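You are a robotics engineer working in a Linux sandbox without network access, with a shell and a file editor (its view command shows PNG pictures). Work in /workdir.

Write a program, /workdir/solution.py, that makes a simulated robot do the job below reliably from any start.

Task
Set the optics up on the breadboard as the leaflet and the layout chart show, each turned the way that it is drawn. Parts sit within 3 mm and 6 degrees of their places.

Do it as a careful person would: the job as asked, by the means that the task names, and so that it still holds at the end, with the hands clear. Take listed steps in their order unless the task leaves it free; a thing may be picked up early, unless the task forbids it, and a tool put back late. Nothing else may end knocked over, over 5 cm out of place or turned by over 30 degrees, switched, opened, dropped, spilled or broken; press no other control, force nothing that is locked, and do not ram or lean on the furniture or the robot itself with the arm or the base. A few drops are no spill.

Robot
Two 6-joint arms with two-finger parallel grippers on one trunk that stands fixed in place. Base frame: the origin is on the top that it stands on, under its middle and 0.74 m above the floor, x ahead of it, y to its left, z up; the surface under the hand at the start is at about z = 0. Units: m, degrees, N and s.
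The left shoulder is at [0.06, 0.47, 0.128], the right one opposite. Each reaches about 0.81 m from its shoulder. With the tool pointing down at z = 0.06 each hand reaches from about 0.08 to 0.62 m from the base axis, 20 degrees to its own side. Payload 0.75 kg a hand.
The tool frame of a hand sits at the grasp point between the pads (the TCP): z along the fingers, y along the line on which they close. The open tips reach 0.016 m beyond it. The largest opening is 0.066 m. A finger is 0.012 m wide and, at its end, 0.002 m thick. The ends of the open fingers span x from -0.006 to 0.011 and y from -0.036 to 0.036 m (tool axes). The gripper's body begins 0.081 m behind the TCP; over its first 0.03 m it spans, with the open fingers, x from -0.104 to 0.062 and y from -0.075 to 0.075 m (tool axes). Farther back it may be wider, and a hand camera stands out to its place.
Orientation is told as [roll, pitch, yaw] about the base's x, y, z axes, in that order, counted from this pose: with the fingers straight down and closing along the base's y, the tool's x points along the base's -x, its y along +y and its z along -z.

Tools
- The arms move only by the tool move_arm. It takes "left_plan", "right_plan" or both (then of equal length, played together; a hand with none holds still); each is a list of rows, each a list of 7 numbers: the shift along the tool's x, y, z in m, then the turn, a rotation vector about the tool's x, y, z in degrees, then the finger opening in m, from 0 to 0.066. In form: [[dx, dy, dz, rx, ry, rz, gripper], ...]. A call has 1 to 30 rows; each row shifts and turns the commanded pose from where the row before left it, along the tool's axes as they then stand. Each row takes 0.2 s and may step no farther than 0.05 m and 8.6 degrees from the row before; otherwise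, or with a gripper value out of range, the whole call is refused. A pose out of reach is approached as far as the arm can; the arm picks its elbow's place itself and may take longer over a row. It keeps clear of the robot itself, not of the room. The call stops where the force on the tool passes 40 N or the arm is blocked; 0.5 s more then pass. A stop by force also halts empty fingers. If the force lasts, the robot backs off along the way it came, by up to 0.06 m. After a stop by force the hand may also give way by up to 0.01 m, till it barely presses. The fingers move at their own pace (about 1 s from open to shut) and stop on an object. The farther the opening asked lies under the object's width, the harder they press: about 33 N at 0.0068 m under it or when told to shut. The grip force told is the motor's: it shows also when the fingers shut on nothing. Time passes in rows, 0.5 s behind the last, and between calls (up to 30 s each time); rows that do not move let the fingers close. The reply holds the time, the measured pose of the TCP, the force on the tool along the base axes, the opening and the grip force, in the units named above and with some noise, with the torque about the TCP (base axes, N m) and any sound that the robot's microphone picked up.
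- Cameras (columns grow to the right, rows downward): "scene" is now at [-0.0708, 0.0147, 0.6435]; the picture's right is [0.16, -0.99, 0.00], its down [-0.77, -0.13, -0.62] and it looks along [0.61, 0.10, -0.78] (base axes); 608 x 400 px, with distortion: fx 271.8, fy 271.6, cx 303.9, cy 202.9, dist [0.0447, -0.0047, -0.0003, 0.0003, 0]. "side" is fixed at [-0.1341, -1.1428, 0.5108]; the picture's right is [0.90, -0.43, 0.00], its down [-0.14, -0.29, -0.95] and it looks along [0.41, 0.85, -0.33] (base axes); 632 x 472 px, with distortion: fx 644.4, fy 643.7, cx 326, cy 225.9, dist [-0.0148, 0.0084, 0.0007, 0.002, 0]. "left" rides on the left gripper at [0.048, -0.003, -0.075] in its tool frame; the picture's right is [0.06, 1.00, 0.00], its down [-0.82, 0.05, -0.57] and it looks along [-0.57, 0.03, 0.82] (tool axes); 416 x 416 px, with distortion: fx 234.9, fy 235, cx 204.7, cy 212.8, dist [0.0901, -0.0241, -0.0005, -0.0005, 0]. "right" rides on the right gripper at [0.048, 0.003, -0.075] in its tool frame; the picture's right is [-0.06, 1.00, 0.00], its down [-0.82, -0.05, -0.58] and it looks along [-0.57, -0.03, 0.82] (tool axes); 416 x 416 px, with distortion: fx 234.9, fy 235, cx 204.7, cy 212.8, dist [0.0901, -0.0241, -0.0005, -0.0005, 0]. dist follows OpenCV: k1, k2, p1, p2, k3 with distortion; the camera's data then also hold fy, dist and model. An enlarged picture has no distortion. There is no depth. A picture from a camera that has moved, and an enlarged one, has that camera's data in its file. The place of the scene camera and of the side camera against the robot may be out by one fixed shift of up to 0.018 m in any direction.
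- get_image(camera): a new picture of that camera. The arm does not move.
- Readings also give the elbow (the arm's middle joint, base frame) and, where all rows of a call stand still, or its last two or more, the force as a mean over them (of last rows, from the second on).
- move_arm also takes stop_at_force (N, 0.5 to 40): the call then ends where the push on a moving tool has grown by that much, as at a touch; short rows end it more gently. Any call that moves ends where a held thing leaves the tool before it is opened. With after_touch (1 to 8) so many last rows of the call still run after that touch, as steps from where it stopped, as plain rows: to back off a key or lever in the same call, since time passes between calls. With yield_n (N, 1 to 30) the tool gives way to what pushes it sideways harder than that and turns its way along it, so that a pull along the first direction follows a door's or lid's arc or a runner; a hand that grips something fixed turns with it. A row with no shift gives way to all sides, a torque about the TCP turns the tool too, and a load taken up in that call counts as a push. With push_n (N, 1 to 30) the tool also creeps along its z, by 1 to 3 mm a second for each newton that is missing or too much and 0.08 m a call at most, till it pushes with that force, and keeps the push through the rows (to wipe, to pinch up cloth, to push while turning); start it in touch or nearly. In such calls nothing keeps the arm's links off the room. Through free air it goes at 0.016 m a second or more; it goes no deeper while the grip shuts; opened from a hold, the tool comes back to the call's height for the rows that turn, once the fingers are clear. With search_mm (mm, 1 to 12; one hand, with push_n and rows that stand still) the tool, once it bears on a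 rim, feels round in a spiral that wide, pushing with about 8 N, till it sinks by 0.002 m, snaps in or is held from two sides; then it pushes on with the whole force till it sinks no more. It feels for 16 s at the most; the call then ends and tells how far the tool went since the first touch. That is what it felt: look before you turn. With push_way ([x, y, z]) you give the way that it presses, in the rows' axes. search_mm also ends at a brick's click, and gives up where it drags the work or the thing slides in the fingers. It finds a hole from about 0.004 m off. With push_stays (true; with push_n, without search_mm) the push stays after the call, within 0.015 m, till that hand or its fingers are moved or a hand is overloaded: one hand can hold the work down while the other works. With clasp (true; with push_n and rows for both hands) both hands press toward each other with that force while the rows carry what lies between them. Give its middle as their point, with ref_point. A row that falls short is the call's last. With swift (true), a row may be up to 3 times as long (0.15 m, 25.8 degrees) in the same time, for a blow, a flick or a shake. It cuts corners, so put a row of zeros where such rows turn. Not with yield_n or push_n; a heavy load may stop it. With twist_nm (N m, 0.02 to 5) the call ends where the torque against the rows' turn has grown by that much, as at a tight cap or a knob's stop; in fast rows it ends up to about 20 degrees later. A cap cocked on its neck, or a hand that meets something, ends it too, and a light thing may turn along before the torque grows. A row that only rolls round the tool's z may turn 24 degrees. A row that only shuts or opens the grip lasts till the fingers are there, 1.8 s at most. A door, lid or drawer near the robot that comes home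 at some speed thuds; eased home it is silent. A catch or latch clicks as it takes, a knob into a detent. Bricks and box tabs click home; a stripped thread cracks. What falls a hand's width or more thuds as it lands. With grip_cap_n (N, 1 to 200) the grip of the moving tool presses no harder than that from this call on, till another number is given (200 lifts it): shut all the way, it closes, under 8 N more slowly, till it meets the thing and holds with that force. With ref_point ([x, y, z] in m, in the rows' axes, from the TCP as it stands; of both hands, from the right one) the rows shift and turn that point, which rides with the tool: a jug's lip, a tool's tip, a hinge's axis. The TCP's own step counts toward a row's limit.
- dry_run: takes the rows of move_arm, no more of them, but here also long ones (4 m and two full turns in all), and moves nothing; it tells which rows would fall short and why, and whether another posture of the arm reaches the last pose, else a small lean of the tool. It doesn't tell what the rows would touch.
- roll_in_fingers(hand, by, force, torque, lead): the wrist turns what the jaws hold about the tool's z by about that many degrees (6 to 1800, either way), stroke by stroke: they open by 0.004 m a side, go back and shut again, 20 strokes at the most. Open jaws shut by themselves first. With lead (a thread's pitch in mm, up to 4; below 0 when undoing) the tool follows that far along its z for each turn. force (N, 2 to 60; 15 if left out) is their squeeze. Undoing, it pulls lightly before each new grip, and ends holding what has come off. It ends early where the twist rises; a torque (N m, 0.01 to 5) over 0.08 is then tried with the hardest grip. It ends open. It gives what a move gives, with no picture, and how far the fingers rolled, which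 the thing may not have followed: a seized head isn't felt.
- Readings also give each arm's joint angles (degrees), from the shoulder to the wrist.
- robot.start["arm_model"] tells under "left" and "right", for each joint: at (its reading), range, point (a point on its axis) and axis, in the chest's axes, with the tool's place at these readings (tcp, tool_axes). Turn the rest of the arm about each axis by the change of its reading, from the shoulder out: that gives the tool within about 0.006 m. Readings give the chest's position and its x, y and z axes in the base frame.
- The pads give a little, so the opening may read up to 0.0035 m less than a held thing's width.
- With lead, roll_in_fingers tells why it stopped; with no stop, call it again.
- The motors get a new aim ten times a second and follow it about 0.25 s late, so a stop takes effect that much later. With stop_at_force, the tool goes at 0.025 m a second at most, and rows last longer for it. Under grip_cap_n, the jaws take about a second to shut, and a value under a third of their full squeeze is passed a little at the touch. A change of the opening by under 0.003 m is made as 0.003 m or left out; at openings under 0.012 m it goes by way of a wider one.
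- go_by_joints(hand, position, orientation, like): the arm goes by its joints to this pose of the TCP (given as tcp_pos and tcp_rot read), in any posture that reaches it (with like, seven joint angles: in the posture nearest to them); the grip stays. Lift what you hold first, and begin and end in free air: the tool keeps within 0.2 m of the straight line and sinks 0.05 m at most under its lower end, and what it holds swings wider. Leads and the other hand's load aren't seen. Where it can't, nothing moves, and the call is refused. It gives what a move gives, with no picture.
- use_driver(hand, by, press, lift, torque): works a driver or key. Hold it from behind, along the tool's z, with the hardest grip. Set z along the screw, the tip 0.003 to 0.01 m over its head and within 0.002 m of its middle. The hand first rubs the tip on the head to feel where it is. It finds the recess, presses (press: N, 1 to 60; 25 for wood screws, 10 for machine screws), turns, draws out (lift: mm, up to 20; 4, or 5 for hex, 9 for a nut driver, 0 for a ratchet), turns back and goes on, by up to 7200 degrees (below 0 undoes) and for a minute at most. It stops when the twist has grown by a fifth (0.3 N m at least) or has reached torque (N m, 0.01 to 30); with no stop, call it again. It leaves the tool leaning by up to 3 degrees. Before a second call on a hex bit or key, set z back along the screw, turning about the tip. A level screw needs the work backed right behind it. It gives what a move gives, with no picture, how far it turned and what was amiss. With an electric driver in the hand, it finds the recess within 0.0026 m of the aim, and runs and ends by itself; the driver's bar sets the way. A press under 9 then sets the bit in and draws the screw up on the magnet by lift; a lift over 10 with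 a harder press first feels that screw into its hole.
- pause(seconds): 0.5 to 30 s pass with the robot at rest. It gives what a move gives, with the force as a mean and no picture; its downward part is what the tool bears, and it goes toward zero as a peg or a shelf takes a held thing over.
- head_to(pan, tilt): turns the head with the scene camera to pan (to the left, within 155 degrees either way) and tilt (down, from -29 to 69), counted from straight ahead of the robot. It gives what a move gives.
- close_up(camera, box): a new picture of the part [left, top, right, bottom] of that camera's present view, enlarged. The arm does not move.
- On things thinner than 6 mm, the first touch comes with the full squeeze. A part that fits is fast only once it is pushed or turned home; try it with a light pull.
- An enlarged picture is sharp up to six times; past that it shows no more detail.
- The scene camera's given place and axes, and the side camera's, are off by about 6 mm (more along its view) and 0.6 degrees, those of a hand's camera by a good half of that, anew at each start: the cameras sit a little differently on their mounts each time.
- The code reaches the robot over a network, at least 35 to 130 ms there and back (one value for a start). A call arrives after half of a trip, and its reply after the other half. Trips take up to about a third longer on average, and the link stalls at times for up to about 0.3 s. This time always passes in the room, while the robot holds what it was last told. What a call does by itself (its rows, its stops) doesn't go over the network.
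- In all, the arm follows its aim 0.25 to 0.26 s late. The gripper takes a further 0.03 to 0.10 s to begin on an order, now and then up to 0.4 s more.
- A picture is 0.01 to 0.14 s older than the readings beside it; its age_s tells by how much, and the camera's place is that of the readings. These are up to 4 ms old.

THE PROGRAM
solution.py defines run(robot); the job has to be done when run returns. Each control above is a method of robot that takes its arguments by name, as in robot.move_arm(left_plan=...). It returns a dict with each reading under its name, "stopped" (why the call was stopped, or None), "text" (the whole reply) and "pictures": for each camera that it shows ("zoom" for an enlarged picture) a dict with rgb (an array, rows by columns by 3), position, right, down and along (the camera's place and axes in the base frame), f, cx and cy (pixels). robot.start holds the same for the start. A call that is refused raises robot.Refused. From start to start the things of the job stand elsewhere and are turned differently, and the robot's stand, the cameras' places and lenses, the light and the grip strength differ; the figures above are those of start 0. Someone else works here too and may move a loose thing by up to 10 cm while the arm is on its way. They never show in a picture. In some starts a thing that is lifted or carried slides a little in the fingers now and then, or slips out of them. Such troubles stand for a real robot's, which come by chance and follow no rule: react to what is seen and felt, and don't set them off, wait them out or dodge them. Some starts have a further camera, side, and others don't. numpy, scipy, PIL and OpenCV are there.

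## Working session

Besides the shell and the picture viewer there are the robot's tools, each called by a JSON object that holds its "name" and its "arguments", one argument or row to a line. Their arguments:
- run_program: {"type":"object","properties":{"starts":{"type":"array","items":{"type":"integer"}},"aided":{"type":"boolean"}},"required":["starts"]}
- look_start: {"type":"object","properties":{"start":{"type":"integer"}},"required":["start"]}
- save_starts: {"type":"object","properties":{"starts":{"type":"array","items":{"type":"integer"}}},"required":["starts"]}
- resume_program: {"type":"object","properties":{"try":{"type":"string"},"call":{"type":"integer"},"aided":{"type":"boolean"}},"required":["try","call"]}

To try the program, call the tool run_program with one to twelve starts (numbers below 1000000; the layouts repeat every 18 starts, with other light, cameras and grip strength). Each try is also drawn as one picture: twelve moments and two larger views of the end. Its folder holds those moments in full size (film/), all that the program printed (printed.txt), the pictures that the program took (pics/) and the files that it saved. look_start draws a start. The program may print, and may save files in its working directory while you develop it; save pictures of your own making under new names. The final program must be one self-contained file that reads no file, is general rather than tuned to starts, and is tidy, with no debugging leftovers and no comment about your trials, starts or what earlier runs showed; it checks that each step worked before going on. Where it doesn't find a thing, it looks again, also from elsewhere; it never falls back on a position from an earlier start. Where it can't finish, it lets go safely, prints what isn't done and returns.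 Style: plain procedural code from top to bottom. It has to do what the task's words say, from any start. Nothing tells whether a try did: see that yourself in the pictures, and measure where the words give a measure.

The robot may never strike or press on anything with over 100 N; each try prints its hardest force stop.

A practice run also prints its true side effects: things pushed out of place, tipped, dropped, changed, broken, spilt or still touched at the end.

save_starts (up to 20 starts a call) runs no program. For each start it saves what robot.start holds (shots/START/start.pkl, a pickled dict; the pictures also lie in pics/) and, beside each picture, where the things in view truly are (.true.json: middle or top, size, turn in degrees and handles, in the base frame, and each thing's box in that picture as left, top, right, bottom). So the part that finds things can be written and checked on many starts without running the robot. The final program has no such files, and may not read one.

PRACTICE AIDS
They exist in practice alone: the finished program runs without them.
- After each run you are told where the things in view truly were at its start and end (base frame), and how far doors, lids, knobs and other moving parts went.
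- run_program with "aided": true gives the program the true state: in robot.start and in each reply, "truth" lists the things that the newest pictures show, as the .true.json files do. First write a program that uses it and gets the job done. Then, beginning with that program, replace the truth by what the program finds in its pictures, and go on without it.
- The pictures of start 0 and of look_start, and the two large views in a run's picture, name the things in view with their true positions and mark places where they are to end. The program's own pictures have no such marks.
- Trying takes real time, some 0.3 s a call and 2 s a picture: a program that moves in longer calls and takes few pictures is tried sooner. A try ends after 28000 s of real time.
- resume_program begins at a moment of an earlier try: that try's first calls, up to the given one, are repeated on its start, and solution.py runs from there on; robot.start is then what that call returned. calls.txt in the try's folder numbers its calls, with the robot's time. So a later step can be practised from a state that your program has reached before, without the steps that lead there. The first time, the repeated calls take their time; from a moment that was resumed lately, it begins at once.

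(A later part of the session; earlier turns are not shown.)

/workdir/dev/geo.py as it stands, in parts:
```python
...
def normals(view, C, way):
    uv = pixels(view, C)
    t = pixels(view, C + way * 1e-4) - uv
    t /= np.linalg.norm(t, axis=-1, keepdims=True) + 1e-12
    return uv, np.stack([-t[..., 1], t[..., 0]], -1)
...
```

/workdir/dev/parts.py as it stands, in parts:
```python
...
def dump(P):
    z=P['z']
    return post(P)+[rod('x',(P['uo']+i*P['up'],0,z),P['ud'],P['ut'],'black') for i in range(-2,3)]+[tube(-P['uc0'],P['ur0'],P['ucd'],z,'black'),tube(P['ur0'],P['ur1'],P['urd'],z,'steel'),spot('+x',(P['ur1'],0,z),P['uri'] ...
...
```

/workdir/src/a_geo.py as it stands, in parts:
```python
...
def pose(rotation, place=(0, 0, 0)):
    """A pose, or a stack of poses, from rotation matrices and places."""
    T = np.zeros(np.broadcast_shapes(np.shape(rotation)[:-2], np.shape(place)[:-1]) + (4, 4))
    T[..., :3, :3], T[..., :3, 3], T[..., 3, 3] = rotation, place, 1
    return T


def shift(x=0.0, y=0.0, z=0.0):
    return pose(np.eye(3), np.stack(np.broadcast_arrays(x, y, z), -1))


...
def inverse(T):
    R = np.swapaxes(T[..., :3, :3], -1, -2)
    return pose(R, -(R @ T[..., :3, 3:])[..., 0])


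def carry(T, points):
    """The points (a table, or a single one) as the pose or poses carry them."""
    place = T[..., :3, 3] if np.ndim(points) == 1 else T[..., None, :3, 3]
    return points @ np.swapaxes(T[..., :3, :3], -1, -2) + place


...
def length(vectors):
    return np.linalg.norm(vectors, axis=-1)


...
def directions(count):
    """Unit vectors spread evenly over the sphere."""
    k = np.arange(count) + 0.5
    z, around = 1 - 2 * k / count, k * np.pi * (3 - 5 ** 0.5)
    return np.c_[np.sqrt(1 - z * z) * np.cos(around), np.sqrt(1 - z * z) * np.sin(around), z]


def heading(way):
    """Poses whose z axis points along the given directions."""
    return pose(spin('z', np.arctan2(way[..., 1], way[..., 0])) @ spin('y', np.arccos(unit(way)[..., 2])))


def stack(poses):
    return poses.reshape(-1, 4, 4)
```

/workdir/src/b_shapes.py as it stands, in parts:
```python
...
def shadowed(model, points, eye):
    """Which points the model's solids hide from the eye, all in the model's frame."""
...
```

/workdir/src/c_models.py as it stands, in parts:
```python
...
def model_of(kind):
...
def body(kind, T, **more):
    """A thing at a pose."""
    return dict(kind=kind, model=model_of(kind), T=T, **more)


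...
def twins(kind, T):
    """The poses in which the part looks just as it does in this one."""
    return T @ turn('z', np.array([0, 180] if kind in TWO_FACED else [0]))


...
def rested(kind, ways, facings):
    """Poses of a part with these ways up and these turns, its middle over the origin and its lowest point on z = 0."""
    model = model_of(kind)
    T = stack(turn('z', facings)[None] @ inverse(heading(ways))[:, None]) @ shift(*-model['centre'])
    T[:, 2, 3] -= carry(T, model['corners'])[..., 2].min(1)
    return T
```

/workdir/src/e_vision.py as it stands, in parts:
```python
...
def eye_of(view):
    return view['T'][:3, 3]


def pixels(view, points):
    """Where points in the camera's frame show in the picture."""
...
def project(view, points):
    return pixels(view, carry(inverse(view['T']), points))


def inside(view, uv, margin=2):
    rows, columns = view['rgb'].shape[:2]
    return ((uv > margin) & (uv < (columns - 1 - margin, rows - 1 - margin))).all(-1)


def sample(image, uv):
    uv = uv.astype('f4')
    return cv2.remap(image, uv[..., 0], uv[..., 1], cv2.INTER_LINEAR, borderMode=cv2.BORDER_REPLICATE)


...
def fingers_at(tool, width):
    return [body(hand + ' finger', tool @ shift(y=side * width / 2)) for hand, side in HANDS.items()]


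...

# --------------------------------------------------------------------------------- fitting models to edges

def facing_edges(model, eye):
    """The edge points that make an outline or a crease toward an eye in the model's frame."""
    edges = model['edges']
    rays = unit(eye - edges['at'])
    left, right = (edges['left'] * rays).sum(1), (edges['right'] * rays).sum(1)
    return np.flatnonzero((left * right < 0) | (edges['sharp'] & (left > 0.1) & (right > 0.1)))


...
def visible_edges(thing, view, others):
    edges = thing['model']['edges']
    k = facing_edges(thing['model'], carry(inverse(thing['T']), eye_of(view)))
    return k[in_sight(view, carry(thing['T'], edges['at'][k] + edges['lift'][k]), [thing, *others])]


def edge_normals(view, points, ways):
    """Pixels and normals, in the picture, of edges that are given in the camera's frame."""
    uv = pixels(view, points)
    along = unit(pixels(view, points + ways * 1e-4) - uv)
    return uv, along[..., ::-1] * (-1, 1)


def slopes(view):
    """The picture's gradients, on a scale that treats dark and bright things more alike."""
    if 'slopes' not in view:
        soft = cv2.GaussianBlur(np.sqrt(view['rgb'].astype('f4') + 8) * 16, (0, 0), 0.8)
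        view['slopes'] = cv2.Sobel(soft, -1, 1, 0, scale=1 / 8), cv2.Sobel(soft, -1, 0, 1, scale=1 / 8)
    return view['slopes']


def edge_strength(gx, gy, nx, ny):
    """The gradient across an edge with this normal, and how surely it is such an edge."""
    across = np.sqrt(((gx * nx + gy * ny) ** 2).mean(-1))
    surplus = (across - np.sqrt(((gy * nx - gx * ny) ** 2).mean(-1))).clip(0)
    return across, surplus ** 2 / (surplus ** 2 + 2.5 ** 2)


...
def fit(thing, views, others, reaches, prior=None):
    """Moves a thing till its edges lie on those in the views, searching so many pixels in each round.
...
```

{"name": "run_program", "arguments": {
  "starts": [0,2,3,4,5,6,7,8,9],
  "aided": true
}}

```text
start 0: the program ran to its end; ended at 151 s after 139 calls; force stops 0; side effects: none; picture: runs/012_start0/film.png
truly, at the start (base frame, m): fibre collimator middle [0.379, -0.032, 0.052], turned -23.0 degrees; half-wave plate middle [0.205, 0.525, 0.041], turned -62.0 degrees; brass iris middle [0.353, 0.075, 0.057], turned -178.0 degrees; silver mirror middle [0.426, 0.281, 0.017], turned -103.0 degrees; silver mirror middle [0.285, -0.158, 0.026], turned 1.0 degrees; silver mirror middle [0.269, 0.277, 0.017], turned -85.0 degrees; quarter-wave plate middle [0.329, -0.303, 0.049], turned 116.0 degrees; focusing lens middle [0.486, 0.1, 0.053], turned 65.0 degrees; red photodiode middle [0.176, 0.095, 0.047], turned 114.0 degrees; beam dump middle [0.495, -0.196, 0.039], turned 98.0 degrees; optical isolator middle [0.262, -0.36, 0.013], turned 167.0 degrees; splitter cube middle [0.279, 0.492, 0.015], turned 65.0 degrees; vapour cell middle [0.485, -0.389, 0.014], turned 71.0 degrees; magnetic shield middle [0.409, 0.504, 0.017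], turned -114.0 degrees; filter block middle [0.531, -0.268, 0.018], turned 66.0 degrees; layout chart middle [0.669, -0.175, 0.133], turned -90.0 degrees
truly, at the end (base frame, m): fibre collimator middle [0.379, -0.032, 0.052], turned -23.0 degrees; half-wave plate middle [0.205, 0.525, 0.041], turned -62.0 degrees; brass iris middle [0.353, 0.075, 0.057], turned -178.0 degrees; silver mirror middle [0.426, 0.281, 0.017], turned -103.0 degrees; silver mirror middle [0.285, -0.158, 0.026], turned 1.0 degrees; silver mirror middle [0.269, 0.277, 0.017], turned -85.0 degrees; quarter-wave plate middle [0.329, -0.303, 0.049], turned 116.0 degrees; focusing lens middle [0.486, 0.1, 0.053], turned 65.0 degrees; red photodiode middle [0.176, 0.095, 0.047], turned 114.0 degrees; beam dump middle [0.495, -0.196, 0.039], turned 98.0 degrees; optical isolator middle [0.262, -0.36, 0.013], turned 167.0 degrees; splitter cube middle [0.279, 0.492, 0.015], turned 65.0 degrees; vapour cell middle [0.485, -0.389, 0.014], turned 71.0 degrees; magnetic shield middle [0.409, 0.504, 0.017], turned -114.0 degrees; filter block middle [0.531, -0.268, 0.018], turned 66.0 degrees
left 8 [0.6  0.65 0.66 0.68 0.69 0.68 0.65 0.63]
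right 8 [0.58 0.64 0.65 0.65 0.7  0.65 0.65 0.63]
15 20 31 45 30

start 2: the program ran to its end; ended at 160 s after 139 calls; force stops 0; side effects: none; picture: runs/012_start2/film.png
truly, at the start (base frame, m): fibre collimator middle [0.187, -0.205, 0.039], turned 5.0 degrees; half-wave plate middle [0.193, 0.422, 0.014], turned 78.0 degrees; brass iris middle [0.496, -0.246, 0.045], turned -36.0 degrees; silver mirror middle [0.215, 0.5, 0.019], turned -32.0 degrees; silver mirror middle [0.362, -0.206, 0.022], turned 44.0 degrees; silver mirror middle [0.37, 0.275, 0.017], turned -94.0 degrees; quarter-wave plate middle [0.436, -0.127, 0.053], turned 123.0 degrees; focusing lens middle [0.172, 0.203, 0.041], turned 54.0 degrees; red photodiode middle [0.307, 0.458, 0.047], turned 46.0 degrees; beam dump middle [0.108, 0.082, 0.013], turned 172.0 degrees; optical isolator middle [0.359, -0.375, 0.013], turned -30.0 degrees; splitter cube middle [0.283, 0.596, 0.015], turned -66.0 degrees; vapour cell middle [0.425, -0.486, 0.014], turned 103.0 degrees; magnetic shield middle [0.087, 0.238, 0.017], turned 179.0 degrees; filter block middle [0.191, -0.365, 0.018], turned -139.0 degrees; layout chart middle [0.639, -0.27, 0.133], turned -88.0 degrees
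truly, at the end (base frame, m): fibre collimator middle [0.187, -0.205, 0.039], turned 5.0 degrees; half-wave plate middle [0.193, 0.422, 0.014], turned 78.0 degrees; brass iris middle [0.496, -0.246, 0.045], turned -36.0 degrees; silver mirror middle [0.215, 0.5, 0.019], turned -32.0 degrees; silver mirror middle [0.362, -0.206, 0.022], turned 44.0 degrees; silver mirror middle [0.37, 0.275, 0.017], turned -94.0 degrees; quarter-wave plate middle [0.436, -0.127, 0.053], turned 123.0 degrees; focusing lens middle [0.172, 0.203, 0.041], turned 54.0 degrees; red photodiode middle [0.307, 0.458, 0.047], turned 46.0 degrees; beam dump middle [0.108, 0.082, 0.013], turned 172.0 degrees; optical isolator middle [0.359, -0.375, 0.013], turned -30.0 degrees; splitter cube middle [0.283, 0.596, 0.015], turned -66.0 degrees; vapour cell middle [0.425, -0.486, 0.014], turned 103.0 degrees; magnetic shield middle [0.087, 0.238, 0.017], turned 179.0 degrees; filter block middle [0.191, -0.365, 0.018], turned -139.0 degrees; leaflet middle [0.609, 0.377, 0.133], turned -79.0 degrees
left 8 [0.62 0.63 0.7  0.68 0.7  0.68 0.65 0.64]
right 7 [0.59 0.61 0.66 0.65 0.67 0.62 0.61]
15 20 26 39 31

start 3: the program ran to its end; ended at 159 s after 136 calls; force stops 0; side effects: none; picture: runs/012_start3/film.png
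truly, at the start (base frame, m): fibre collimator middle [0.353, -0.313, 0.047], turned -17.0 degrees; half-wave plate middle [0.392, 0.218, 0.053], turned 159.0 degrees; brass iris middle [0.262, -0.152, 0.057], turned 48.0 degrees; silver mirror middle [0.36, 0.107, 0.029], turned -27.0 degrees; silver mirror middle [0.448, -0.034, 0.029], turned 56.0 degrees; silver mirror middle [0.269, 0.126, 0.029], turned 3.0 degrees; quarter-wave plate middle [0.271, -0.052, 0.053], turned -124.0 degrees; focusing lens middle [0.274, 0.204, 0.053], turned -180.0 degrees; red photodiode middle [0.434, 0.441, 0.047], turned 149.0 degrees; beam dump middle [0.359, 0.018, 0.052], turned -168.0 degrees; optical isolator middle [0.468, -0.369, 0.013], turned 54.0 degrees; splitter cube middle [0.307, 0.559, 0.015], turned 24.0 degrees; vapour cell middle [0.125, -0.311, 0.014], turned -149.0 degrees; magnetic shield middle [0.168, 0.327, 0.017], turned 115.0 degrees; filter block middle [0.351, -0.475, 0.018], turned -7.0 degrees; leaflet middle [0.614, 0.268, 0.133], turned -90.0 degrees
truly, at the end (base frame, m): fibre collimator middle [0.353, -0.313, 0.047], turned -17.0 degrees; half-wave plate middle [0.392, 0.218, 0.053], turned 159.0 degrees; brass iris middle [0.262, -0.152, 0.057], turned 48.0 degrees; silver mirror middle [0.36, 0.107, 0.029], turned -27.0 degrees; silver mirror middle [0.448, -0.034, 0.029], turned 56.0 degrees; silver mirror middle [0.269, 0.126, 0.029], turned 3.0 degrees; quarter-wave plate middle [0.271, -0.052, 0.053], turned -124.0 degrees; focusing lens middle [0.274, 0.204, 0.053], turned -180.0 degrees; red photodiode middle [0.434, 0.441, 0.047], turned 149.0 degrees; beam dump middle [0.359, 0.018, 0.052], turned -168.0 degrees; optical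 isolator middle [0.468, -0.369, 0.013], turned 54.0 degrees; splitter cube middle [0.307, 0.559, 0.015], turned 24.0 degrees; vapour cell middle [0.125, -0.311, 0.014], turned -149.0 degrees; magnetic shield middle [0.168, 0.327, 0.017], turned 115.0 degrees; filter block middle [0.351, -0.475, 0.018], turned -7.0 degrees; leaflet middle [0.614, 0.268, 0.133], turned -90.0 degrees
left 8 [0.48 0.57 0.58 0.52 0.58 0.56 0.52 0.5 ]
right 7 [0.62 0.62 0.66 0.63 0.68 0.64 0.63]
15 20 32 43 31

start 4: the program ran to its end; ended at 152 s after 133 calls; force stops 0; side effects: none; picture: runs/012_start4/film.png
truly, at the start (base frame, m): fibre collimator middle [0.521, -0.33, 0.039], turned 83.0 degrees; half-wave plate middle [0.206, 0.331, 0.041], turned -63.0 degrees; brass iris middle [0.452, -0.378, 0.045], turned 113.0 degrees; silver mirror middle [0.379, 0.136, 0.029], turned -58.0 degrees; silver mirror middle [0.328, -0.195, 0.038], turned -170.0 degrees; silver mirror middle [0.469, 0.427, 0.019], turned -102.0 degrees; quarter-wave plate middle [0.372, -0.389, 0.041], turned -52.0 degrees; focusing lens middle [0.374, 0.042, 0.053], turned 165.0 degrees; red photodiode middle [0.273, 0.449, 0.047], turned 94.0 degrees; beam dump middle [0.44, -0.458, 0.039], turned -112.0 degrees; optical isolator middle [0.056, -0.113, 0.013], turned -122.0 degrees; splitter cube middle [0.079, 0.128, 0.015], turned -169.0 degrees; vapour cell middle [0.232, -0.402, 0.014], turned 21.0 degrees; magnetic shield middle [0.371, 0.518, 0.017], turned -101.0 degrees; filter block middle [0.223, -0.313, 0.018], turned -60.0 degrees; leaflet middle [0.633, 0.308, 0.133], turned -92.0 degrees
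truly, at the end (base frame, m): fibre collimator middle [0.521, -0.33, 0.039], turned 83.0 degrees; half-wave plate middle [0.206, 0.331, 0.041], turned -63.0 degrees; brass iris middle [0.452, -0.378, 0.045], turned 113.0 degrees; silver mirror middle [0.379, 0.136, 0.029], turned -58.0 degrees; silver mirror middle [0.328, -0.195, 0.038], turned -170.0 degrees; silver mirror middle [0.469, 0.427, 0.019], turned -102.0 degrees; quarter-wave plate middle [0.372, -0.389, 0.041], turned -52.0 degrees; focusing lens middle [0.374, 0.042, 0.053], turned 165.0 degrees; red photodiode middle [0.273, 0.449, 0.047], turned 94.0 degrees; beam dump middle [0.44, -0.458, 0.039], turned -112.0 degrees; optical isolator middle [0.056, -0.113, 0.013], turned -122.0 degrees; splitter cube middle [0.079, 0.128, 0.015], turned -169.0 degrees; vapour cell middle [0.232, -0.402, 0.014], turned 21.0 degrees; magnetic shield middle [0.371, 0.518, 0.017], turned -101.0 degrees; filter block middle [0.223, -0.313, 0.018], turned -60.0 degrees; leaflet middle [0.633, 0.308, 0.133], turned -92.0 degrees
left 8 [0.54 0.61 0.67 0.62 0.66 0.67 0.63 0.59]
right 6 [0.65 0.66 0.7  0.68 0.68 0.67]
15 20 32 39 33

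start 5: the program ran to its end; ended at 152 s after 136 calls; force stops 0; side effects: none; picture: runs/012_start5/film.png
truly, at the start (base frame, m): fibre collimator middle [0.245, -0.104, 0.052], turned 54.0 degrees; half-wave plate middle [0.327, 0.251, 0.053], turned 165.0 degrees; brass iris middle [0.526, -0.148, 0.045], turned -40.0 degrees; silver mirror middle [0.508, -0.003, 0.026], turned 114.0 degrees; silver mirror middle [0.425, -0.125, 0.029], turned 169.0 degrees; silver mirror middle [0.188, 0.303, 0.016], turned -125.0 degrees; quarter-wave plate middle [0.199, -0.292, 0.041], turned 162.0 degrees; focusing lens middle [0.425, 0.478, 0.041], turned -128.0 degrees; red photodiode middle [0.376, 0.545, 0.047], turned 32.0 degrees; beam dump middle [0.518, -0.28, 0.039], turned 125.0 degrees; optical isolator middle [0.573, -0.473, 0.013], turned -8.0 degrees; splitter cube middle [0.203, 0.411, 0.015], turned 118.0 degrees; vapour cell middle [0.167, -0.343, 0.014], turned 174.0 degrees; magnetic shield middle [0.057, 0.297, 0.017], turned 21.0 degrees; filter block middle [0.279, -0.44, 0.018], turned 167.0 degrees; leaflet middle [0.618, 0.278, 0.133], turned -88.0 degrees
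truly, at the end (base frame, m): fibre collimator middle [0.245, -0.104, 0.052], turned 54.0 degrees; half-wave plate middle [0.327, 0.251, 0.053], turned 165.0 degrees; brass iris middle [0.526, -0.148, 0.045], turned -40.0 degrees; silver mirror middle [0.508, -0.003, 0.026], turned 114.0 degrees; silver mirror middle [0.425, -0.125, 0.029], turned 169.0 degrees; silver mirror middle [0.188, 0.303, 0.016], turned -125.0 degrees; quarter-wave plate middle [0.199, -0.292, 0.041], turned 162.0 degrees; focusing lens middle [0.425, 0.478, 0.041], turned -128.0 degrees; red photodiode middle [0.376, 0.545, 0.047], turned 32.0 degrees; beam dump middle [0.518, -0.28, 0.039], turned 125.0 degrees; optical isolator middle [0.573, -0.473, 0.013], turned -8.0 degrees; splitter cube middle [0.203, 0.411, 0.015], turned 118.0 degrees; vapour cell middle [0.167, -0.343, 0.014], turned 174.0 degrees; magnetic shield middle [0.057, 0.297, 0.017], turned 21.0 degrees; filter block middle [0.279, -0.44, 0.018], turned 167.0 degrees; leaflet middle [0.618, 0.278, 0.133], turned -88.0 degrees
left 8 [0.55 0.6  0.65 0.65 0.65 0.65 0.63 0.59]
right 7 [0.6  0.6  0.65 0.64 0.66 0.61 0.62]
15 20 31 43 32

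start 6: the program ran to its end; ended at 145 s after 127 calls; force stops 0; side effects: none; picture: runs/012_start6/film.png
truly, at the start (base frame, m): fibre collimator middle [0.531, -0.142, 0.039], turned -80.0 degrees; half-wave plate middle [0.234, 0.243, 0.053], turned 145.0 degrees; brass iris middle [0.53, -0.06, 0.045], turned 15.0 degrees; silver mirror middle [0.224, 0.4, 0.019], turned -7.0 degrees; silver mirror middle [0.204, -0.136, 0.019], turned -179.0 degrees; silver mirror middle [0.523, 0.219, 0.012], turned -154.0 degrees; quarter-wave plate middle [0.418, -0.058, 0.053], turned 173.0 degrees; focusing lens middle [0.421, 0.401, 0.049], turned -85.0 degrees; red photodiode middle [0.2, 0.35, 0.047], turned 135.0 degrees; beam dump middle [0.381, -0.334, 0.039], turned -145.0 degrees; optical isolator middle [0.457, -0.335, 0.013], turned 33.0 degrees; splitter cube middle [0.399, 0.623, 0.015], turned -9.0 degrees; vapour cell middle [0.121, -0.226, 0.014], turned -63.0 degrees; magnetic shield middle [0.401, 0.545, 0.017], turned -4.0 degrees; filter block middle [0.342, -0.393, 0.018], turned -79.0 degrees; layout chart middle [0.669, -0.125, 0.133], turned -90.0 degrees
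truly, at the end (base frame, m): fibre collimator middle [0.531, -0.142, 0.039], turned -80.0 degrees; half-wave plate middle [0.234, 0.243, 0.053], turned 145.0 degrees; brass iris middle [0.53, -0.06, 0.045], turned 15.0 degrees; silver mirror middle [0.224, 0.4, 0.019], turned -7.0 degrees; silver mirror middle [0.204, -0.136, 0.019], turned -179.0 degrees; silver mirror middle [0.523, 0.219, 0.012], turned -154.0 degrees; quarter-wave plate middle [0.418, -0.058, 0.053], turned 173.0 degrees; focusing lens middle [0.421, 0.401, 0.049], turned -85.0 degrees; red photodiode middle [0.2, 0.35, 0.047], turned 135.0 degrees; beam dump middle [0.381, -0.334, 0.039], turned -145.0 degrees; optical isolator middle [0.457, -0.335, 0.013], turned 33.0 degrees; splitter cube middle [0.399, 0.623, 0.015], turned -9.0 degrees; vapour cell middle [0.121, -0.226, 0.014], turned -63.0 degrees; magnetic shield middle [0.401, 0.545, 0.017], turned -4.0 degrees; filter block middle [0.342, -0.393, 0.018], turned -79.0 degrees; leaflet middle [0.642, 0.333, 0.133], turned -88.0 degrees
left 8 [0.57 0.61 0.68 0.68 0.66 0.67 0.62 0.61]
right 4 [0.63 0.63 0.68 0.66]
15 20 32 37 33

start 7: the program ran to its end; ended at 146 s after 134 calls; force stops 0; side effects: none; picture: runs/012_start7/film.png
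truly, at the start (base frame, m): fibre collimator middle [0.185, -0.417, 0.039], turned -104.0 degrees; half-wave plate middle [0.207, 0.295, 0.041], turned 30.0 degrees; brass iris middle [0.538, -0.037, 0.045], turned 43.0 degrees; silver mirror middle [0.204, 0.437, 0.012], turned 7.0 degrees; silver mirror middle [0.247, -0.499, 0.019], turned -16.0 degrees; silver mirror middle [0.348, 0.062, 0.029], turned -15.0 degrees; quarter-wave plate middle [0.202, -0.142, 0.041], turned 119.0 degrees; focusing lens middle [0.383, 0.151, 0.053], turned -52.0 degrees; red photodiode middle [0.511, 0.08, 0.047], turned 86.0 degrees; beam dump middle [0.289, -0.381, 0.039], turned -97.0 degrees; optical isolator middle [0.102, -0.178, 0.013], turned 128.0 degrees; splitter cube middle [0.259, 0.534, 0.015], turned 38.0 degrees; vapour cell middle [0.128, -0.278, 0.014], turned -31.0 degrees; magnetic shield middle [0.484, 0.484, 0.017], turned 43.0 degrees; filter block middle [0.42, -0.37, 0.018], turned -41.0 degrees; leaflet middle [0.659, 0.283, 0.133], turned -90.0 degrees
truly, at the end (base frame, m): fibre collimator middle [0.185, -0.417, 0.039], turned -104.0 degrees; half-wave plate middle [0.207, 0.295, 0.041], turned 30.0 degrees; brass iris middle [0.538, -0.037, 0.045], turned 43.0 degrees; silver mirror middle [0.204, 0.437, 0.012], turned 7.0 degrees; silver mirror middle [0.247, -0.499, 0.019], turned -16.0 degrees; silver mirror middle [0.348, 0.062, 0.029], turned -15.0 degrees; quarter-wave plate middle [0.202, -0.142, 0.041], turned 119.0 degrees; focusing lens middle [0.383, 0.151, 0.053], turned -52.0 degrees; red photodiode middle [0.511, 0.08, 0.047], turned 86.0 degrees; beam dump middle [0.289, -0.381, 0.039], turned -97.0 degrees; optical isolator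 middle [0.102, -0.178, 0.013], turned 128.0 degrees; splitter cube middle [0.259, 0.534, 0.015], turned 38.0 degrees; vapour cell middle [0.128, -0.278, 0.014], turned -31.0 degrees; magnetic shield middle [0.484, 0.484, 0.017], turned 43.0 degrees; filter block middle [0.42, -0.37, 0.018], turned -41.0 degrees
left 8 [0.57 0.61 0.66 0.67 0.67 0.65 0.63 0.6 ]
right 6 [0.57 0.62 0.66 0.62 0.64 0.62]
15 20 28 40 33

start 8: the program ran to its end; ended at 155 s after 139 calls; force stops 0; side effects: none; picture: runs/012_start8/film.png
truly, at the start (base frame, m): fibre collimator middle [0.5, -0.483, 0.039], turned 111.0 degrees; half-wave plate middle [0.521, 0.152, 0.041], turned -36.0 degrees; brass iris middle [0.23, -0.15, 0.057], turned -47.0 degrees; silver mirror middle [0.498, 0.283, 0.016], turned 173.0 degrees; silver mirror middle [0.531, -0.137, 0.017], turned -162.0 degrees; silver mirror middle [0.368, 0.028, 0.029], turned -135.0 degrees; quarter-wave plate middle [0.197, -0.435, 0.041], turned -29.0 degrees; focusing lens middle [0.319, 0.197, 0.053], turned 14.0 degrees; red photodiode middle [0.408, 0.406, 0.047], turned 68.0 degrees; beam dump middle [0.457, -0.121, 0.052], turned -163.0 degrees; optical isolator middle [0.358, -0.448, 0.013], turned 139.0 degrees; splitter cube middle [0.464, 0.474, 0.015], turned -117.0 degrees; vapour cell middle [0.523, -0.379, 0.014], turned 65.0 degrees; magnetic shield middle [0.325, 0.468, 0.017], turned -48.0 degrees; filter block middle [0.264, -0.418, 0.018], turned -97.0 degrees; layout chart middle [0.669, -0.225, 0.133], turned -90.0 degrees
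truly, at the end (base frame, m): fibre collimator middle [0.5, -0.483, 0.039], turned 111.0 degrees; half-wave plate middle [0.521, 0.152, 0.041], turned -36.0 degrees; brass iris middle [0.23, -0.15, 0.057], turned -47.0 degrees; silver mirror middle [0.498, 0.283, 0.016], turned 173.0 degrees; silver mirror middle [0.531, -0.137, 0.017], turned -162.0 degrees; silver mirror middle [0.368, 0.028, 0.029], turned -135.0 degrees; quarter-wave plate middle [0.197, -0.435, 0.041], turned -29.0 degrees; focusing lens middle [0.319, 0.197, 0.053], turned 14.0 degrees; red photodiode middle [0.408, 0.406, 0.047], turned 68.0 degrees; beam dump middle [0.457, -0.121, 0.052], turned -163.0 degrees; optical isolator middle [0.358, -0.448, 0.013], turned 139.0 degrees; splitter cube middle [0.464, 0.474, 0.015], turned -117.0 degrees; vapour cell middle [0.523, -0.379, 0.014], turned 65.0 degrees; magnetic shield middle [0.325, 0.468, 0.017], turned -48.0 degrees; filter block middle [0.264, -0.418, 0.018], turned -97.0 degrees
left 8 [0.63 0.63 0.68 0.71 0.68 0.68 0.66 0.67]
right 8 [0.57 0.6  0.62 0.62 0.67 0.63 0.61 0.62]
15 20 28 47 31

start 9: the program ran to its end; ended at 146 s after 133 calls; force stops 0; side effects: none; picture: runs/012_start9/film.png
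truly, at the start (base frame, m): fibre collimator middle [0.232, -0.017, 0.052], turned 53.0 degrees; half-wave plate middle [0.231, 0.24, 0.041], turned -95.0 degrees; brass iris middle [0.451, -0.285, 0.045], turned 42.0 degrees; silver mirror middle [0.357, 0.156, 0.026], turned -177.0 degrees; silver mirror middle [0.272, -0.279, 0.019], turned 86.0 degrees; silver mirror middle [0.233, 0.404, 0.019], turned -94.0 degrees; quarter-wave plate middle [0.191, -0.458, 0.041], turned -57.0 degrees; focusing lens middle [0.411, 0.436, 0.041], turned 131.0 degrees; red photodiode middle [0.52, 0.126, 0.047], turned -21.0 degrees; beam dump middle [0.395, -0.382, 0.047], turned 96.0 degrees; optical isolator middle [0.157, -0.287, 0.013], turned 42.0 degrees; splitter cube middle [0.169, 0.384, 0.015], turned 104.0 degrees; vapour cell middle [0.308, -0.521, 0.014], turned 85.0 degrees; magnetic shield middle [0.481, 0.36, 0.017], turned 7.0 degrees; filter block middle [0.524, -0.335, 0.018], turned -167.0 degrees; layout chart middle [0.669, -0.275, 0.133], turned -90.0 degrees
truly, at the end (base frame, m): fibre collimator middle [0.232, -0.017, 0.052], turned 53.0 degrees; half-wave plate middle [0.231, 0.24, 0.041], turned -95.0 degrees; brass iris middle [0.451, -0.285, 0.045], turned 42.0 degrees; silver mirror middle [0.357, 0.156, 0.026], turned -177.0 degrees; silver mirror middle [0.272, -0.279, 0.019], turned 86.0 degrees; silver mirror middle [0.233, 0.404, 0.019], turned -94.0 degrees; quarter-wave plate middle [0.191, -0.458, 0.041], turned -57.0 degrees; focusing lens middle [0.411, 0.436, 0.041], turned 131.0 degrees; red photodiode middle [0.52, 0.126, 0.047], turned -21.0 degrees; beam dump middle [0.395, -0.382, 0.047], turned 96.0 degrees; optical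 isolator middle [0.157, -0.287, 0.013], turned 42.0 degrees; splitter cube middle [0.169, 0.384, 0.015], turned 104.0 degrees; vapour cell middle [0.308, -0.521, 0.014], turned 85.0 degrees; magnetic shield middle [0.481, 0.36, 0.017], turned 7.0 degrees; filter block middle [0.524, -0.335, 0.018], turned -167.0 degrees
left 6 [0.54 0.59 0.64 0.61 0.59 0.59]
right 8 [0.6  0.61 0.64 0.64 0.67 0.64 0.63 0.61]
15 20 30 43 33
```

```bash
cd /workdir && python3 - <<'EOF'
s=open('src/e_vision.py').read()
add='''

def redraw(views, axes, f, corner, size):
    """The views, which share one eye, as a single undistorted picture with other axes, focal length and bounds."""
    new = dict(T=pose(axes, eye_of(views[0])), f=np.array([f, f]), c=-np.asarray(corner, float), k=(0, 0),
               screens=views[0]['screens'], camera=views[0]['camera'], rgb=np.zeros((size[1], size[0], 3), 'u1'))
    u, v = np.meshgrid(np.arange(size[0], dtype='f4'), np.arange(size[1], dtype='f4'))
    rays = np.stack([(u + corner[0]) / f, (v + corner[1]) / f, 1 + 0 * u], -1).astype('f4')
    depth = np.zeros(u.shape, 'f4')
    for view in views:
        rows, columns = view['rgb'].shape[:2]
        turned = (axes.T @ view['T'][:3, :3]).astype('f4')
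        shown = inside(view, pixels(view, rays[::16, ::16] @ turned), -60)
        if not shown.any():
            continue
        area = tuple(slice(max(0, 16 * k.min() - 16), 16 * k.max() + 17) for k in np.nonzero(shown))
        uv = pixels(view, rays[area] @ turned)
        inward = np.minimum(uv, (columns - 1, rows - 1) - uv).min(-1)
        blur = 0.4 * view['f'][0] / f
        source = cv2.GaussianBlur(view['rgb'], (0, 0), blur) if blur > 0.6 else view['rgb']
        better = inward > depth[area]
        new['rgb'][area][better], depth[area][better] = sample(source, uv)[better], inward[better]
    return dict(new, covered=depth > 0)


def from_above(views, low, high, scale):
    """The views redrawn as a map of the table between two corners, with so many pixels to the metre."""
    eye = eye_of(views[0])
    corner, size = (eye[:2] - high)[::-1] * scale, ((np.array(high) - low)[::-1] * scale).astype(int)
    return redraw(views, np.array([[0, -1, 0], [-1, 0, 0], [0, 0, -1.0]]), scale * eye[2], corner, size)


def cut_out(view, point, radius, scale):
    """The surroundings of a point in a view, redrawn with so many pixels to the metre."""
    way, half = point - eye_of(view), int(radius * scale)
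    return redraw([view], heading(way)[:3, :3], scale * length(way), (-half, -half), (2 * half, 2 * half))


# --------------------------------------------------------------------------------- fitting models to edges
'''
s=s.replace("\n\n# --------------------------------------------------------------------------------- fitting models to edges\n",add)
open('src/e_vision.py','w').write(s)
EOF
mkdir -p lab && cat > lab/data.py <<'EOF'
import sys,time,pickle,glob,json; sys.path.insert(0,'/workdir/src')
from f_calibrate import *
np.set_printoptions(linewidth=200,suppress=True,precision=2)
NAMES={'fibre collimator':'fibre collimator','half-wave plate':'half-wave plate','brass iris':'iris','silver mirror':'mirror','quarter-wave plate':'quarter-wave plate','focusing lens':'lens','red photodiode':'photodiode','beam dump':'beam dump','optical isolator':'isolator','splitter cube':'splitter cube','vapour cell':'vapour cell','magnetic shield':'shield','filter block':'filter'}
def load(s):
    D=pickle.load(open(glob.glob(f'/workdir/runs/01[123]_start{s}/D.pkl')[0],'rb'))
    for v in D['cal']+[v for t,vs in D['looks'] for v in vs]: v['screens']=fingers_at(v['tool'],v['width'])
    rig={'arms':D['arms'],'lens':D['lens'],'scene fix':D['fix'],'parts':[],'white':{},'fixtures':[body('bench',np.eye(4)),body('mast',D['base'])]+[body('arm base',a['given base']@shift(z=-.128)) for a in D['arms'].values()]}
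    return D,rig
def save(name,img): cv2.imwrite('/tmp/'+name+'.png',np.ascontiguousarray(img[...,::-1]))
def draw(view,thing,others=(),colour=(0,255,0),img=None,scale=1):
    if img is None: img=cv2.resize(view['rgb'],None,fx=scale,fy=scale,interpolation=cv2.INTER_CUBIC)
    k=visible_edges(thing,view,list(others));uv=(project(view,carry(thing['T'],thing['model']['edges']['at'][k]))+.5)*scale-.5
    for u,v in np.round(uv).astype(int): img[v:v+1,u:u+1]=colour
    return img
def sheet(imgs,cols,size):
    imgs=[cv2.resize(i,size,interpolation=cv2.INTER_AREA) for i in imgs];imgs+=[0*imgs[0]]*(-len(imgs)%cols)
    return np.vstack([np.hstack(imgs[i:i+cols]) for i in range(0,len(imgs),cols)])
EOF
cd lab; export OMP_NUM_THREADS=1 OPENBLAS_NUM_THREADS=1; python3 - <<'EOF'
from data import *
ims=[]
for s in (1,3,6,9):
    D,rig=load(s);t=time.time();m=from_above(D['tiles'],(-.45,-.8),(.55,.8),1000);print(time.time()-t);ims.append(m['rgb'])
save('a',sheet(ims,2,(800,500)))
EOF
```

```text
0.5684044361114502
0.5174009799957275
0.6133904457092285
0.5568089485168457
```

View /tmp/a.png

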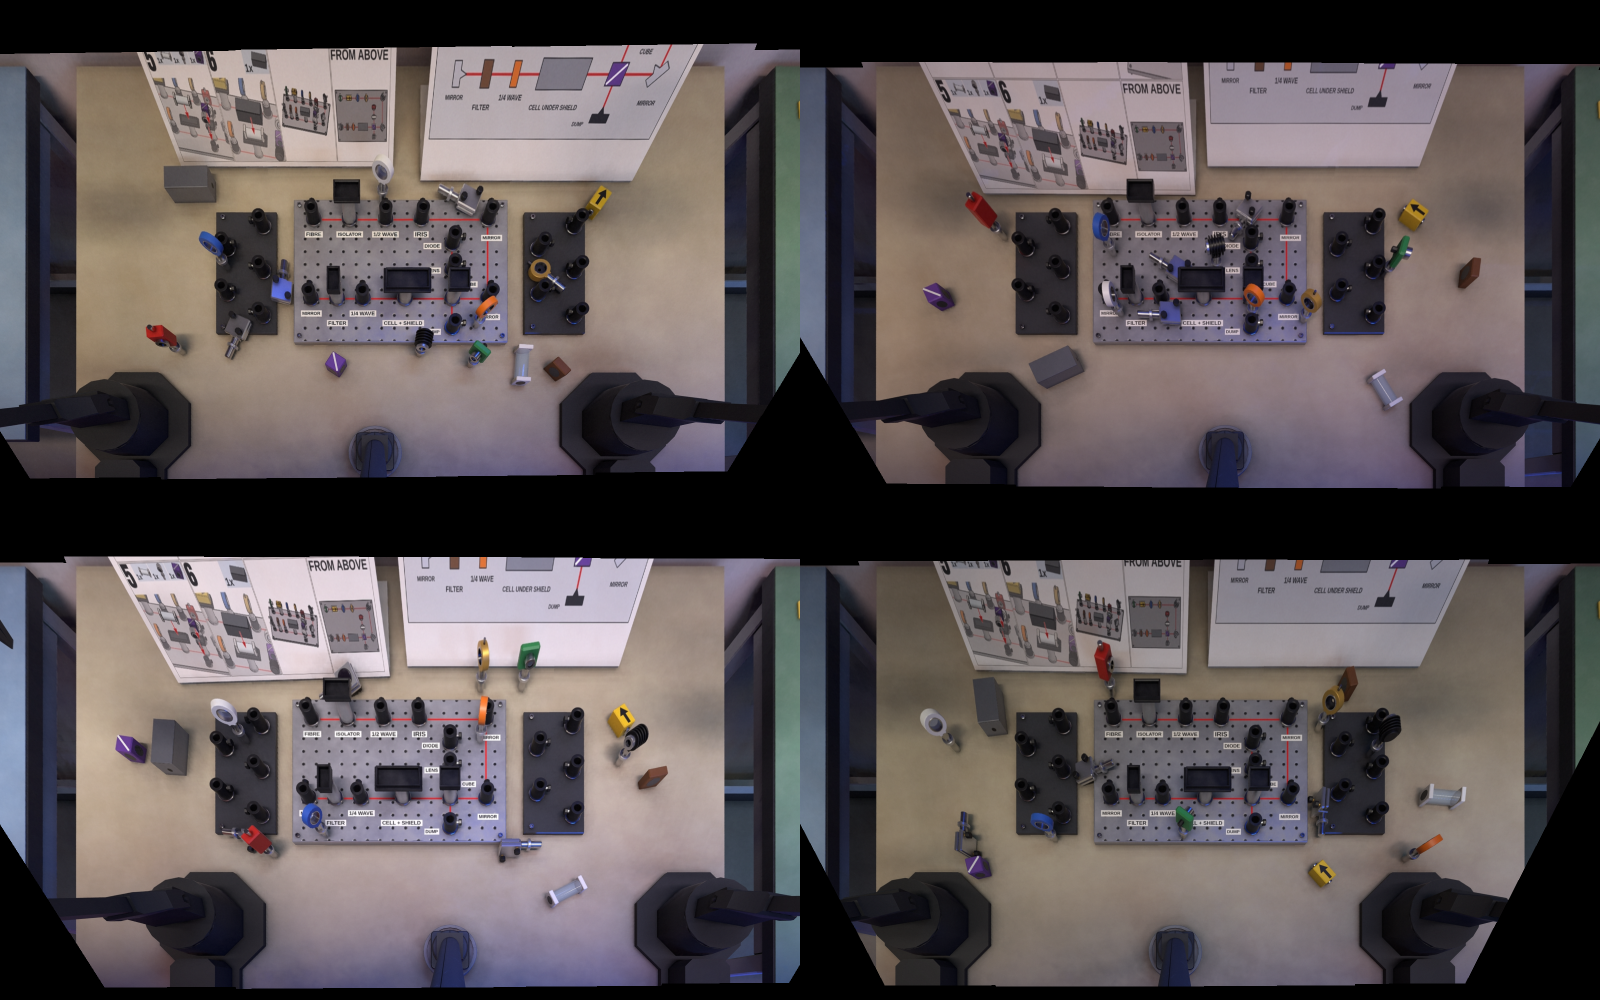

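```bash
cd /workdir && cat > src/g_find.py <<'EOF'
from f_calibrate import *


# ---------------------------------------------------------------------------------------- finding the parts

# Paints against the board's white labels: hue (degrees), saturation, brightness (logarithm), each with its
# spread, and how much a match tells.
PAINTS = {'black': (0, 999, 0.2, 0.4, -2.0, 0.5, 0.0)}
SLANTS = 8
TEMPLATE_WAYS = directions(300)


def white_level(views):
    """The colour that a camera gives to the board's white labels."""
    points = model_of('bench')['skin']['at'][model_of('bench')['skin']['paint'] == 'white']
    colours = np.concatenate([sample(view['rgb'], project(view, points)[None])[0][inside(view, project(view, points))]
                              for view in views]).astype(float)
    return np.median(colours[colours.sum(1) >= np.percentile(colours.sum(1), 60)], axis=0)


def hues(rgb, white):
    """Hue, saturation and the logarithm of brightness."""
    hsv = cv2.cvtColor(((rgb + 4.0) / (white + 4.0)).astype('f4'), cv2.COLOR_RGB2HSV)
    return hsv[..., 0], hsv[..., 1], np.log(hsv[..., 2])


def paint_match(colours, paint):
    """From 0 to 1: how much the colours look like the paint."""
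    if paint not in PAINTS:
        return np.zeros(colours[0].shape, 'f4')
    hue, hue_spread, saturation, saturation_spread, brightness, brightness_spread, _ = PAINTS[paint]
    off = ((((colours[0] - hue + 180) % 360 - 180) / hue_spread) ** 2
           + ((colours[1] - saturation) / saturation_spread) ** 2
           + ((colours[2] - brightness) / brightness_spread) ** 2)
    return 1 / (1 + (off / 5) ** 3)


def above_surroundings(image, sigma):
    """What an image has over its local mean."""
    small = cv2.GaussianBlur(cv2.resize(image, None, fx=0.25, fy=0.25, interpolation=cv2.INTER_AREA), (0, 0), sigma / 4)
    return image - cv2.resize(small, image.shape[::-1])


def slant_of(normals):
    return np.round(np.arctan2(normals[..., 1], normals[..., 0]) / np.pi * SLANTS).astype(int) % SLANTS


def evidence(rig, view, known):
    """Maps of the edges of each slant, and of each paint, that the known things don't account for.

    The view has one pixel to the millimetre; the maps have half of that.
    """
    gx, gy = slopes(view)
    explained = np.zeros((SLANTS, *gx.shape[:2]), 'u1')
    for thing in known:
        k, edges, M = visible_edges(thing, view, []), thing['model']['edges'], inverse(view['T']) @ thing['T']
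        uv, normal = edge_normals(view, carry(M, edges['at'][k]), edges['way'][k] @ M[:3, :3].T)
        explained[slant_of(normal), uv[:, 1].round().astype(int), uv[:, 0].round().astype(int)] = 1
    maps, square = [], np.ones((3, 3))
    for slant, angle in enumerate(np.arange(SLANTS) * np.pi / SLANTS):
        nx, ny = float(np.cos(angle)), float(np.sin(angle))
        across, sure = edge_strength(gx, gy, nx, ny)
        ridge = across > 1.04 * cv2.blur(across, (5, 5))
        used = cv2.dilate(explained[[slant - 1, slant, (slant + 1) % SLANTS]].max(0), square)
        near = cv2.GaussianBlur(cv2.dilate(sure * ridge * (1 - used), square), (0, 0), 0.8)
        maps.append(0.5 * near + 0.5 * above_surroundings(near, 8) - 0.15 * (1 - used))
    colours = hues(cv2.blur(view['rgb'], (2, 2)), rig['white'][view['camera']])
    for paint in PAINTS:
        match = paint_match(colours, paint)
        maps.append(PAINTS[paint][-1] * (above_surroundings(match, 30) - 0.3 * (1 - match)))
    maps = np.stack([*maps, 0 * maps[0]]) * view['covered']
    return dict(view, f=view['f'] / 2, c=view['c'] / 2, maps=(maps[:, ::2, ::2] * 100).astype('i1'))


@lru_cache(None)
def templates_of(kind):
    """For each direction of view: some edge points and some painted points that can be seen, with their weights."""
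    thing, rows = body(kind, np.eye(4)), []
    model, edges, skin = thing['model'], thing['model']['edges'], thing['model']['skin']
    layer = np.array([SLANTS + [*PAINTS, paint].index(paint) for paint in skin['paint']])
    for way in TEMPLATE_WAYS:
        eye = model['centre'] + 0.6 * way
        k, facing = facing_edges(model, eye), skin['normal'] @ way
        j = np.flatnonzero(facing > 0.1)
        hidden = shadowed(model, np.r_[edges['at'][k] + edges['lift'][k], skin['at'][j] + MM * way], eye)
        k, j = k[~hidden[:len(k)]], j[~hidden[len(k):]]
        span = np.cumsum(edges['weight'][k] * length(np.cross(edges['way'][k], way)))
        area = np.cumsum(skin['weight'] * facing[j])
        k = k[np.searchsorted(span, (np.arange(56) + 0.5) / 56 * span[-1])]
        j = j[np.searchsorted(area, (np.arange(28) + 0.5) / 28 * area[-1])]
        rows.append((edges['at'][k], edges['way'][k], span[-1] / 56, skin['at'][j], layer[j], area[-1] / 28))
    return [np.array(column) for column in zip(*rows)]


def scan(chart, kind, poses, reach):
    """Slides each pose level over the evidence, by up to so many cells. Returns the best scores and their poses."""
    centre, M = model_of(kind)['centre'], inverse(chart['T']) @ poses
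    way = ((inverse(M)[:, :3, 3] - centre) @ TEMPLATE_WAYS.T).argmax(1)
    edge_at, edge_way, edge_weight, skin_at, layer, skin_weight = [column[way] for column in templates_of(kind)]
    uv, normal = edge_normals(chart, carry(M, edge_at), edge_way @ np.swapaxes(M[:, :3, :3], 1, 2))
    uv = np.concatenate([uv, pixels(chart, carry(M, skin_at))], 1).round().astype(int) - reach
    layer, side, split = np.c_[slant_of(normal), layer], 2 * reach + 1, normal.shape[1]
    windows = np.lib.stride_tricks.sliding_window_view(chart['maps'], (side, side), (1, 2))
    u, v = uv[..., 0].clip(0, windows.shape[2] - 1), uv[..., 1].clip(0, windows.shape[1] - 1)
    scores, slides = np.zeros(len(poses)), np.zeros((len(poses), 2))
    for i in range(len(poses)):
        values = windows[layer[i], v[i], u[i]]
        total = (values[:split].sum(0, dtype='i2') * np.float32(edge_weight[i])
                 + values[split:].sum(0, dtype='i2') * np.float32(skin_weight[i] / 6))
        best = total.argmax()
        scores[i], slides[i] = total.flat[best] / 100, (best % side - reach, best // side - reach)
    middles = carry(poses, centre)
    rays = np.c_[(project(chart, middles) + slides - chart['c']) / chart['f'], np.ones(len(poses))]
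    rays = rays @ chart['T'][:3, :3].T
    moved = eye_of(chart) + rays * ((middles - eye_of(chart)) / rays)[:, 2:]
    return scores, shift(*(moved - middles).T) @ poses


def mismatch(kind, poses, T):
    """How far a part at each of the poses is from looking like the part at T."""
    probes = model_of(kind)['centre'] + 0.02 * np.r_[np.eye(3), -np.eye(3)]
    return np.min([length(carry(poses, probes) - carry(twin, probes)).max(-1) for twin in twins(kind, T)], axis=0)


def best_distinct(kind, scores, poses, count, apart=0.012):
    """The best-scoring poses that differ from one another."""
    scores, chosen = scores.copy(), []
    while len(chosen) < count and np.isfinite(scores).any():
        chosen.append(scores.argmax())
        scores[mismatch(kind, poses, poses[chosen[-1]]) < apart] = -np.inf
    return chosen
EOF
cat > lab/gt.py <<'EOF'
from data import *
from g_find import *
def main(s):
    D,rig=load(s);M=from_above(D['tiles'],(-.45,-.8),(.5,.8),1600);bench=rig['fixtures'][0]
    rig['white']={'scene':white_level([M]),**{h:white_level([v for v in D['cal'] if v['camera']==h]) for h in HANDS}}
    out=[]
    for t,vs in D['looks']:
        kind=NAMES[t['name']];X=carry(D['base'],np.array(t['centre']));a=np.radians(t['tilt']);b=np.radians(np.arange(0,360,15) if t['tilt'] else [0])
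        ways=np.c_[np.sin(a)*np.cos(b),np.sin(a)*np.sin(b),np.cos(a)+0*b]
        P=rested(kind,ways,np.arange(0,360,10));P[:,2,3]+=X[2]-carry(P,model_of(kind)['centre'])[:,2];P=shift(*X[:2])@P
        C=[]
        for v in vs+[M]:
            ch=evidence(rig,cut_out(v,X,.1,1000),[bench]);sc,Q=scan(ch,kind,P,7);C+=list(Q[best_distinct(kind,sc,Q,5)])
        R=[fit(body(kind,T),vs+[M],[bench],(8,6,4,3,2,2,1.5)) for T in C];r=max(R,key=lambda r:r['share']);out.append((kind,r['T'],r['share']))
    print(s,rig['white'],[f"{k[:4]} {q:.2f}" for k,T,q in out if q<.6]);pickle.dump(out,open(f'/workdir/lab/gt{s}.pkl','wb'))
for s in sys.argv[1:]: main(int(s))
EOF
cd lab; export OMP_NUM_THREADS=1 OPENBLAS_NUM_THREADS=1; time (python3 gt.py 0 1 2 3 4 & python3 gt.py 5 6 7 8 9; wait)
```

```text
5 {'scene': array([214., 212., 216.]), 'left': array([212., 192., 188.]), 'right': array([190., 176., 178.])} ['vapo 0.59', 'beam 0.49', 'iris 0.53', 'mirr 0.51', 'fibr 0.58', 'mirr 0.55', 'half 0.59', 'mirr 0.58', 'lens 0.59', 'phot 0.55']
6 {'scene': array([253., 250., 253.]), 'left': array([204., 201., 208.]), 'right': array([190., 180., 182.])} ['filt 0.42', 'isol 0.55', 'beam 0.43', 'vapo 0.59', 'fibr 0.39', 'mirr 0.37', 'iris 0.37', 'quar 0.54', 'mirr 0.35', 'mirr 0.42']
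7 {'scene': array([244., 241., 251.]), 'left': array([176., 166., 174.]), 'right': array([173., 165., 172.])} ['mirr 0.51', 'fibr 0.58', 'beam 0.53', 'filt 0.56', 'vapo 0.49', 'quar 0.54', 'iris 0.56', 'mirr 0.45', 'phot 0.41', 'lens 0.53', 'half 0.57', 'mirr 0.49', 'spli 0.52']
8 {'scene': array([216., 201., 203.]), 'left': array([213., 202., 211.]), 'right': array([178., 178., 183.])} ['fibr 0.35', 'filt 0.60', 'vapo 0.57', 'iris 0.42', 'mirr 0.28', 'beam 0.52', 'mirr 0.47', 'half 0.46', 'lens 0.55', 'mirr 0.56']
9 {'scene': array([199., 192., 191.]), 'left': array([179., 172., 169.]), 'right': array([169., 162., 159.])} ['vapo 0.53', 'quar 0.53', 'beam 0.52', 'filt 0.50', 'iris 0.59', 'mirr 0.48', 'fibr 0.50', 'mirr 0.46', 'mirr 0.50']
0 {'scene': array([236., 236., 244.]), 'left': array([207., 199., 197.]), 'right': array([204., 197., 201.])} ['vapo 0.51', 'filt 0.55', 'beam 0.58', 'mirr 0.44', 'fibr 0.58', 'iris 0.58', 'lens 0.60', 'mirr 0.54', 'mirr 0.56']
1 {'scene': array([230. , 218.5, 215. ]), 'left': array([205., 194., 192.]), 'right': array([226., 219., 216.])} ['iris 0.54', 'mirr 0.59', 'beam 0.46', 'lens 0.53', 'mirr 0.40', 'mirr 0.49']
2 {'scene': array([242., 227., 217.]), 'left': array([208.5, 201. , 196. ]), 'right': array([216., 203., 196.])} ['iris 0.52', 'mirr 0.51', 'fibr 0.57', 'beam 0.28', 'lens 0.50', 'mirr 0.42', 'half 0.55', 'phot 0.57', 'mirr 0.43']
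3 {'scene': array([204., 188., 194.]), 'left': array([147., 137., 143.]), 'right': array([173., 166., 173.])} ['filt 0.48', 'isol 0.57', 'fibr 0.59', 'vapo 0.57', 'iris 0.58', 'mirr 0.56', 'beam 0.34', 'mirr 0.49', 'mirr 0.57', 'lens 0.53', 'phot 0.58']
4 {'scene': array([213., 198., 199.]), 'left': array([212., 193., 196.]), 'right': array([179., 172., 177.])} ['beam 0.43', 'vapo 0.46', 'quar 0.38', 'iris 0.41', 'fibr 0.38', 'filt 0.51', 'mirr 0.42', 'lens 0.55', 'mirr 0.39', 'mirr 0.52', 'phot 0.24']
real	0m42.414s
user	1m20.421s
sys	0m1.774s
```

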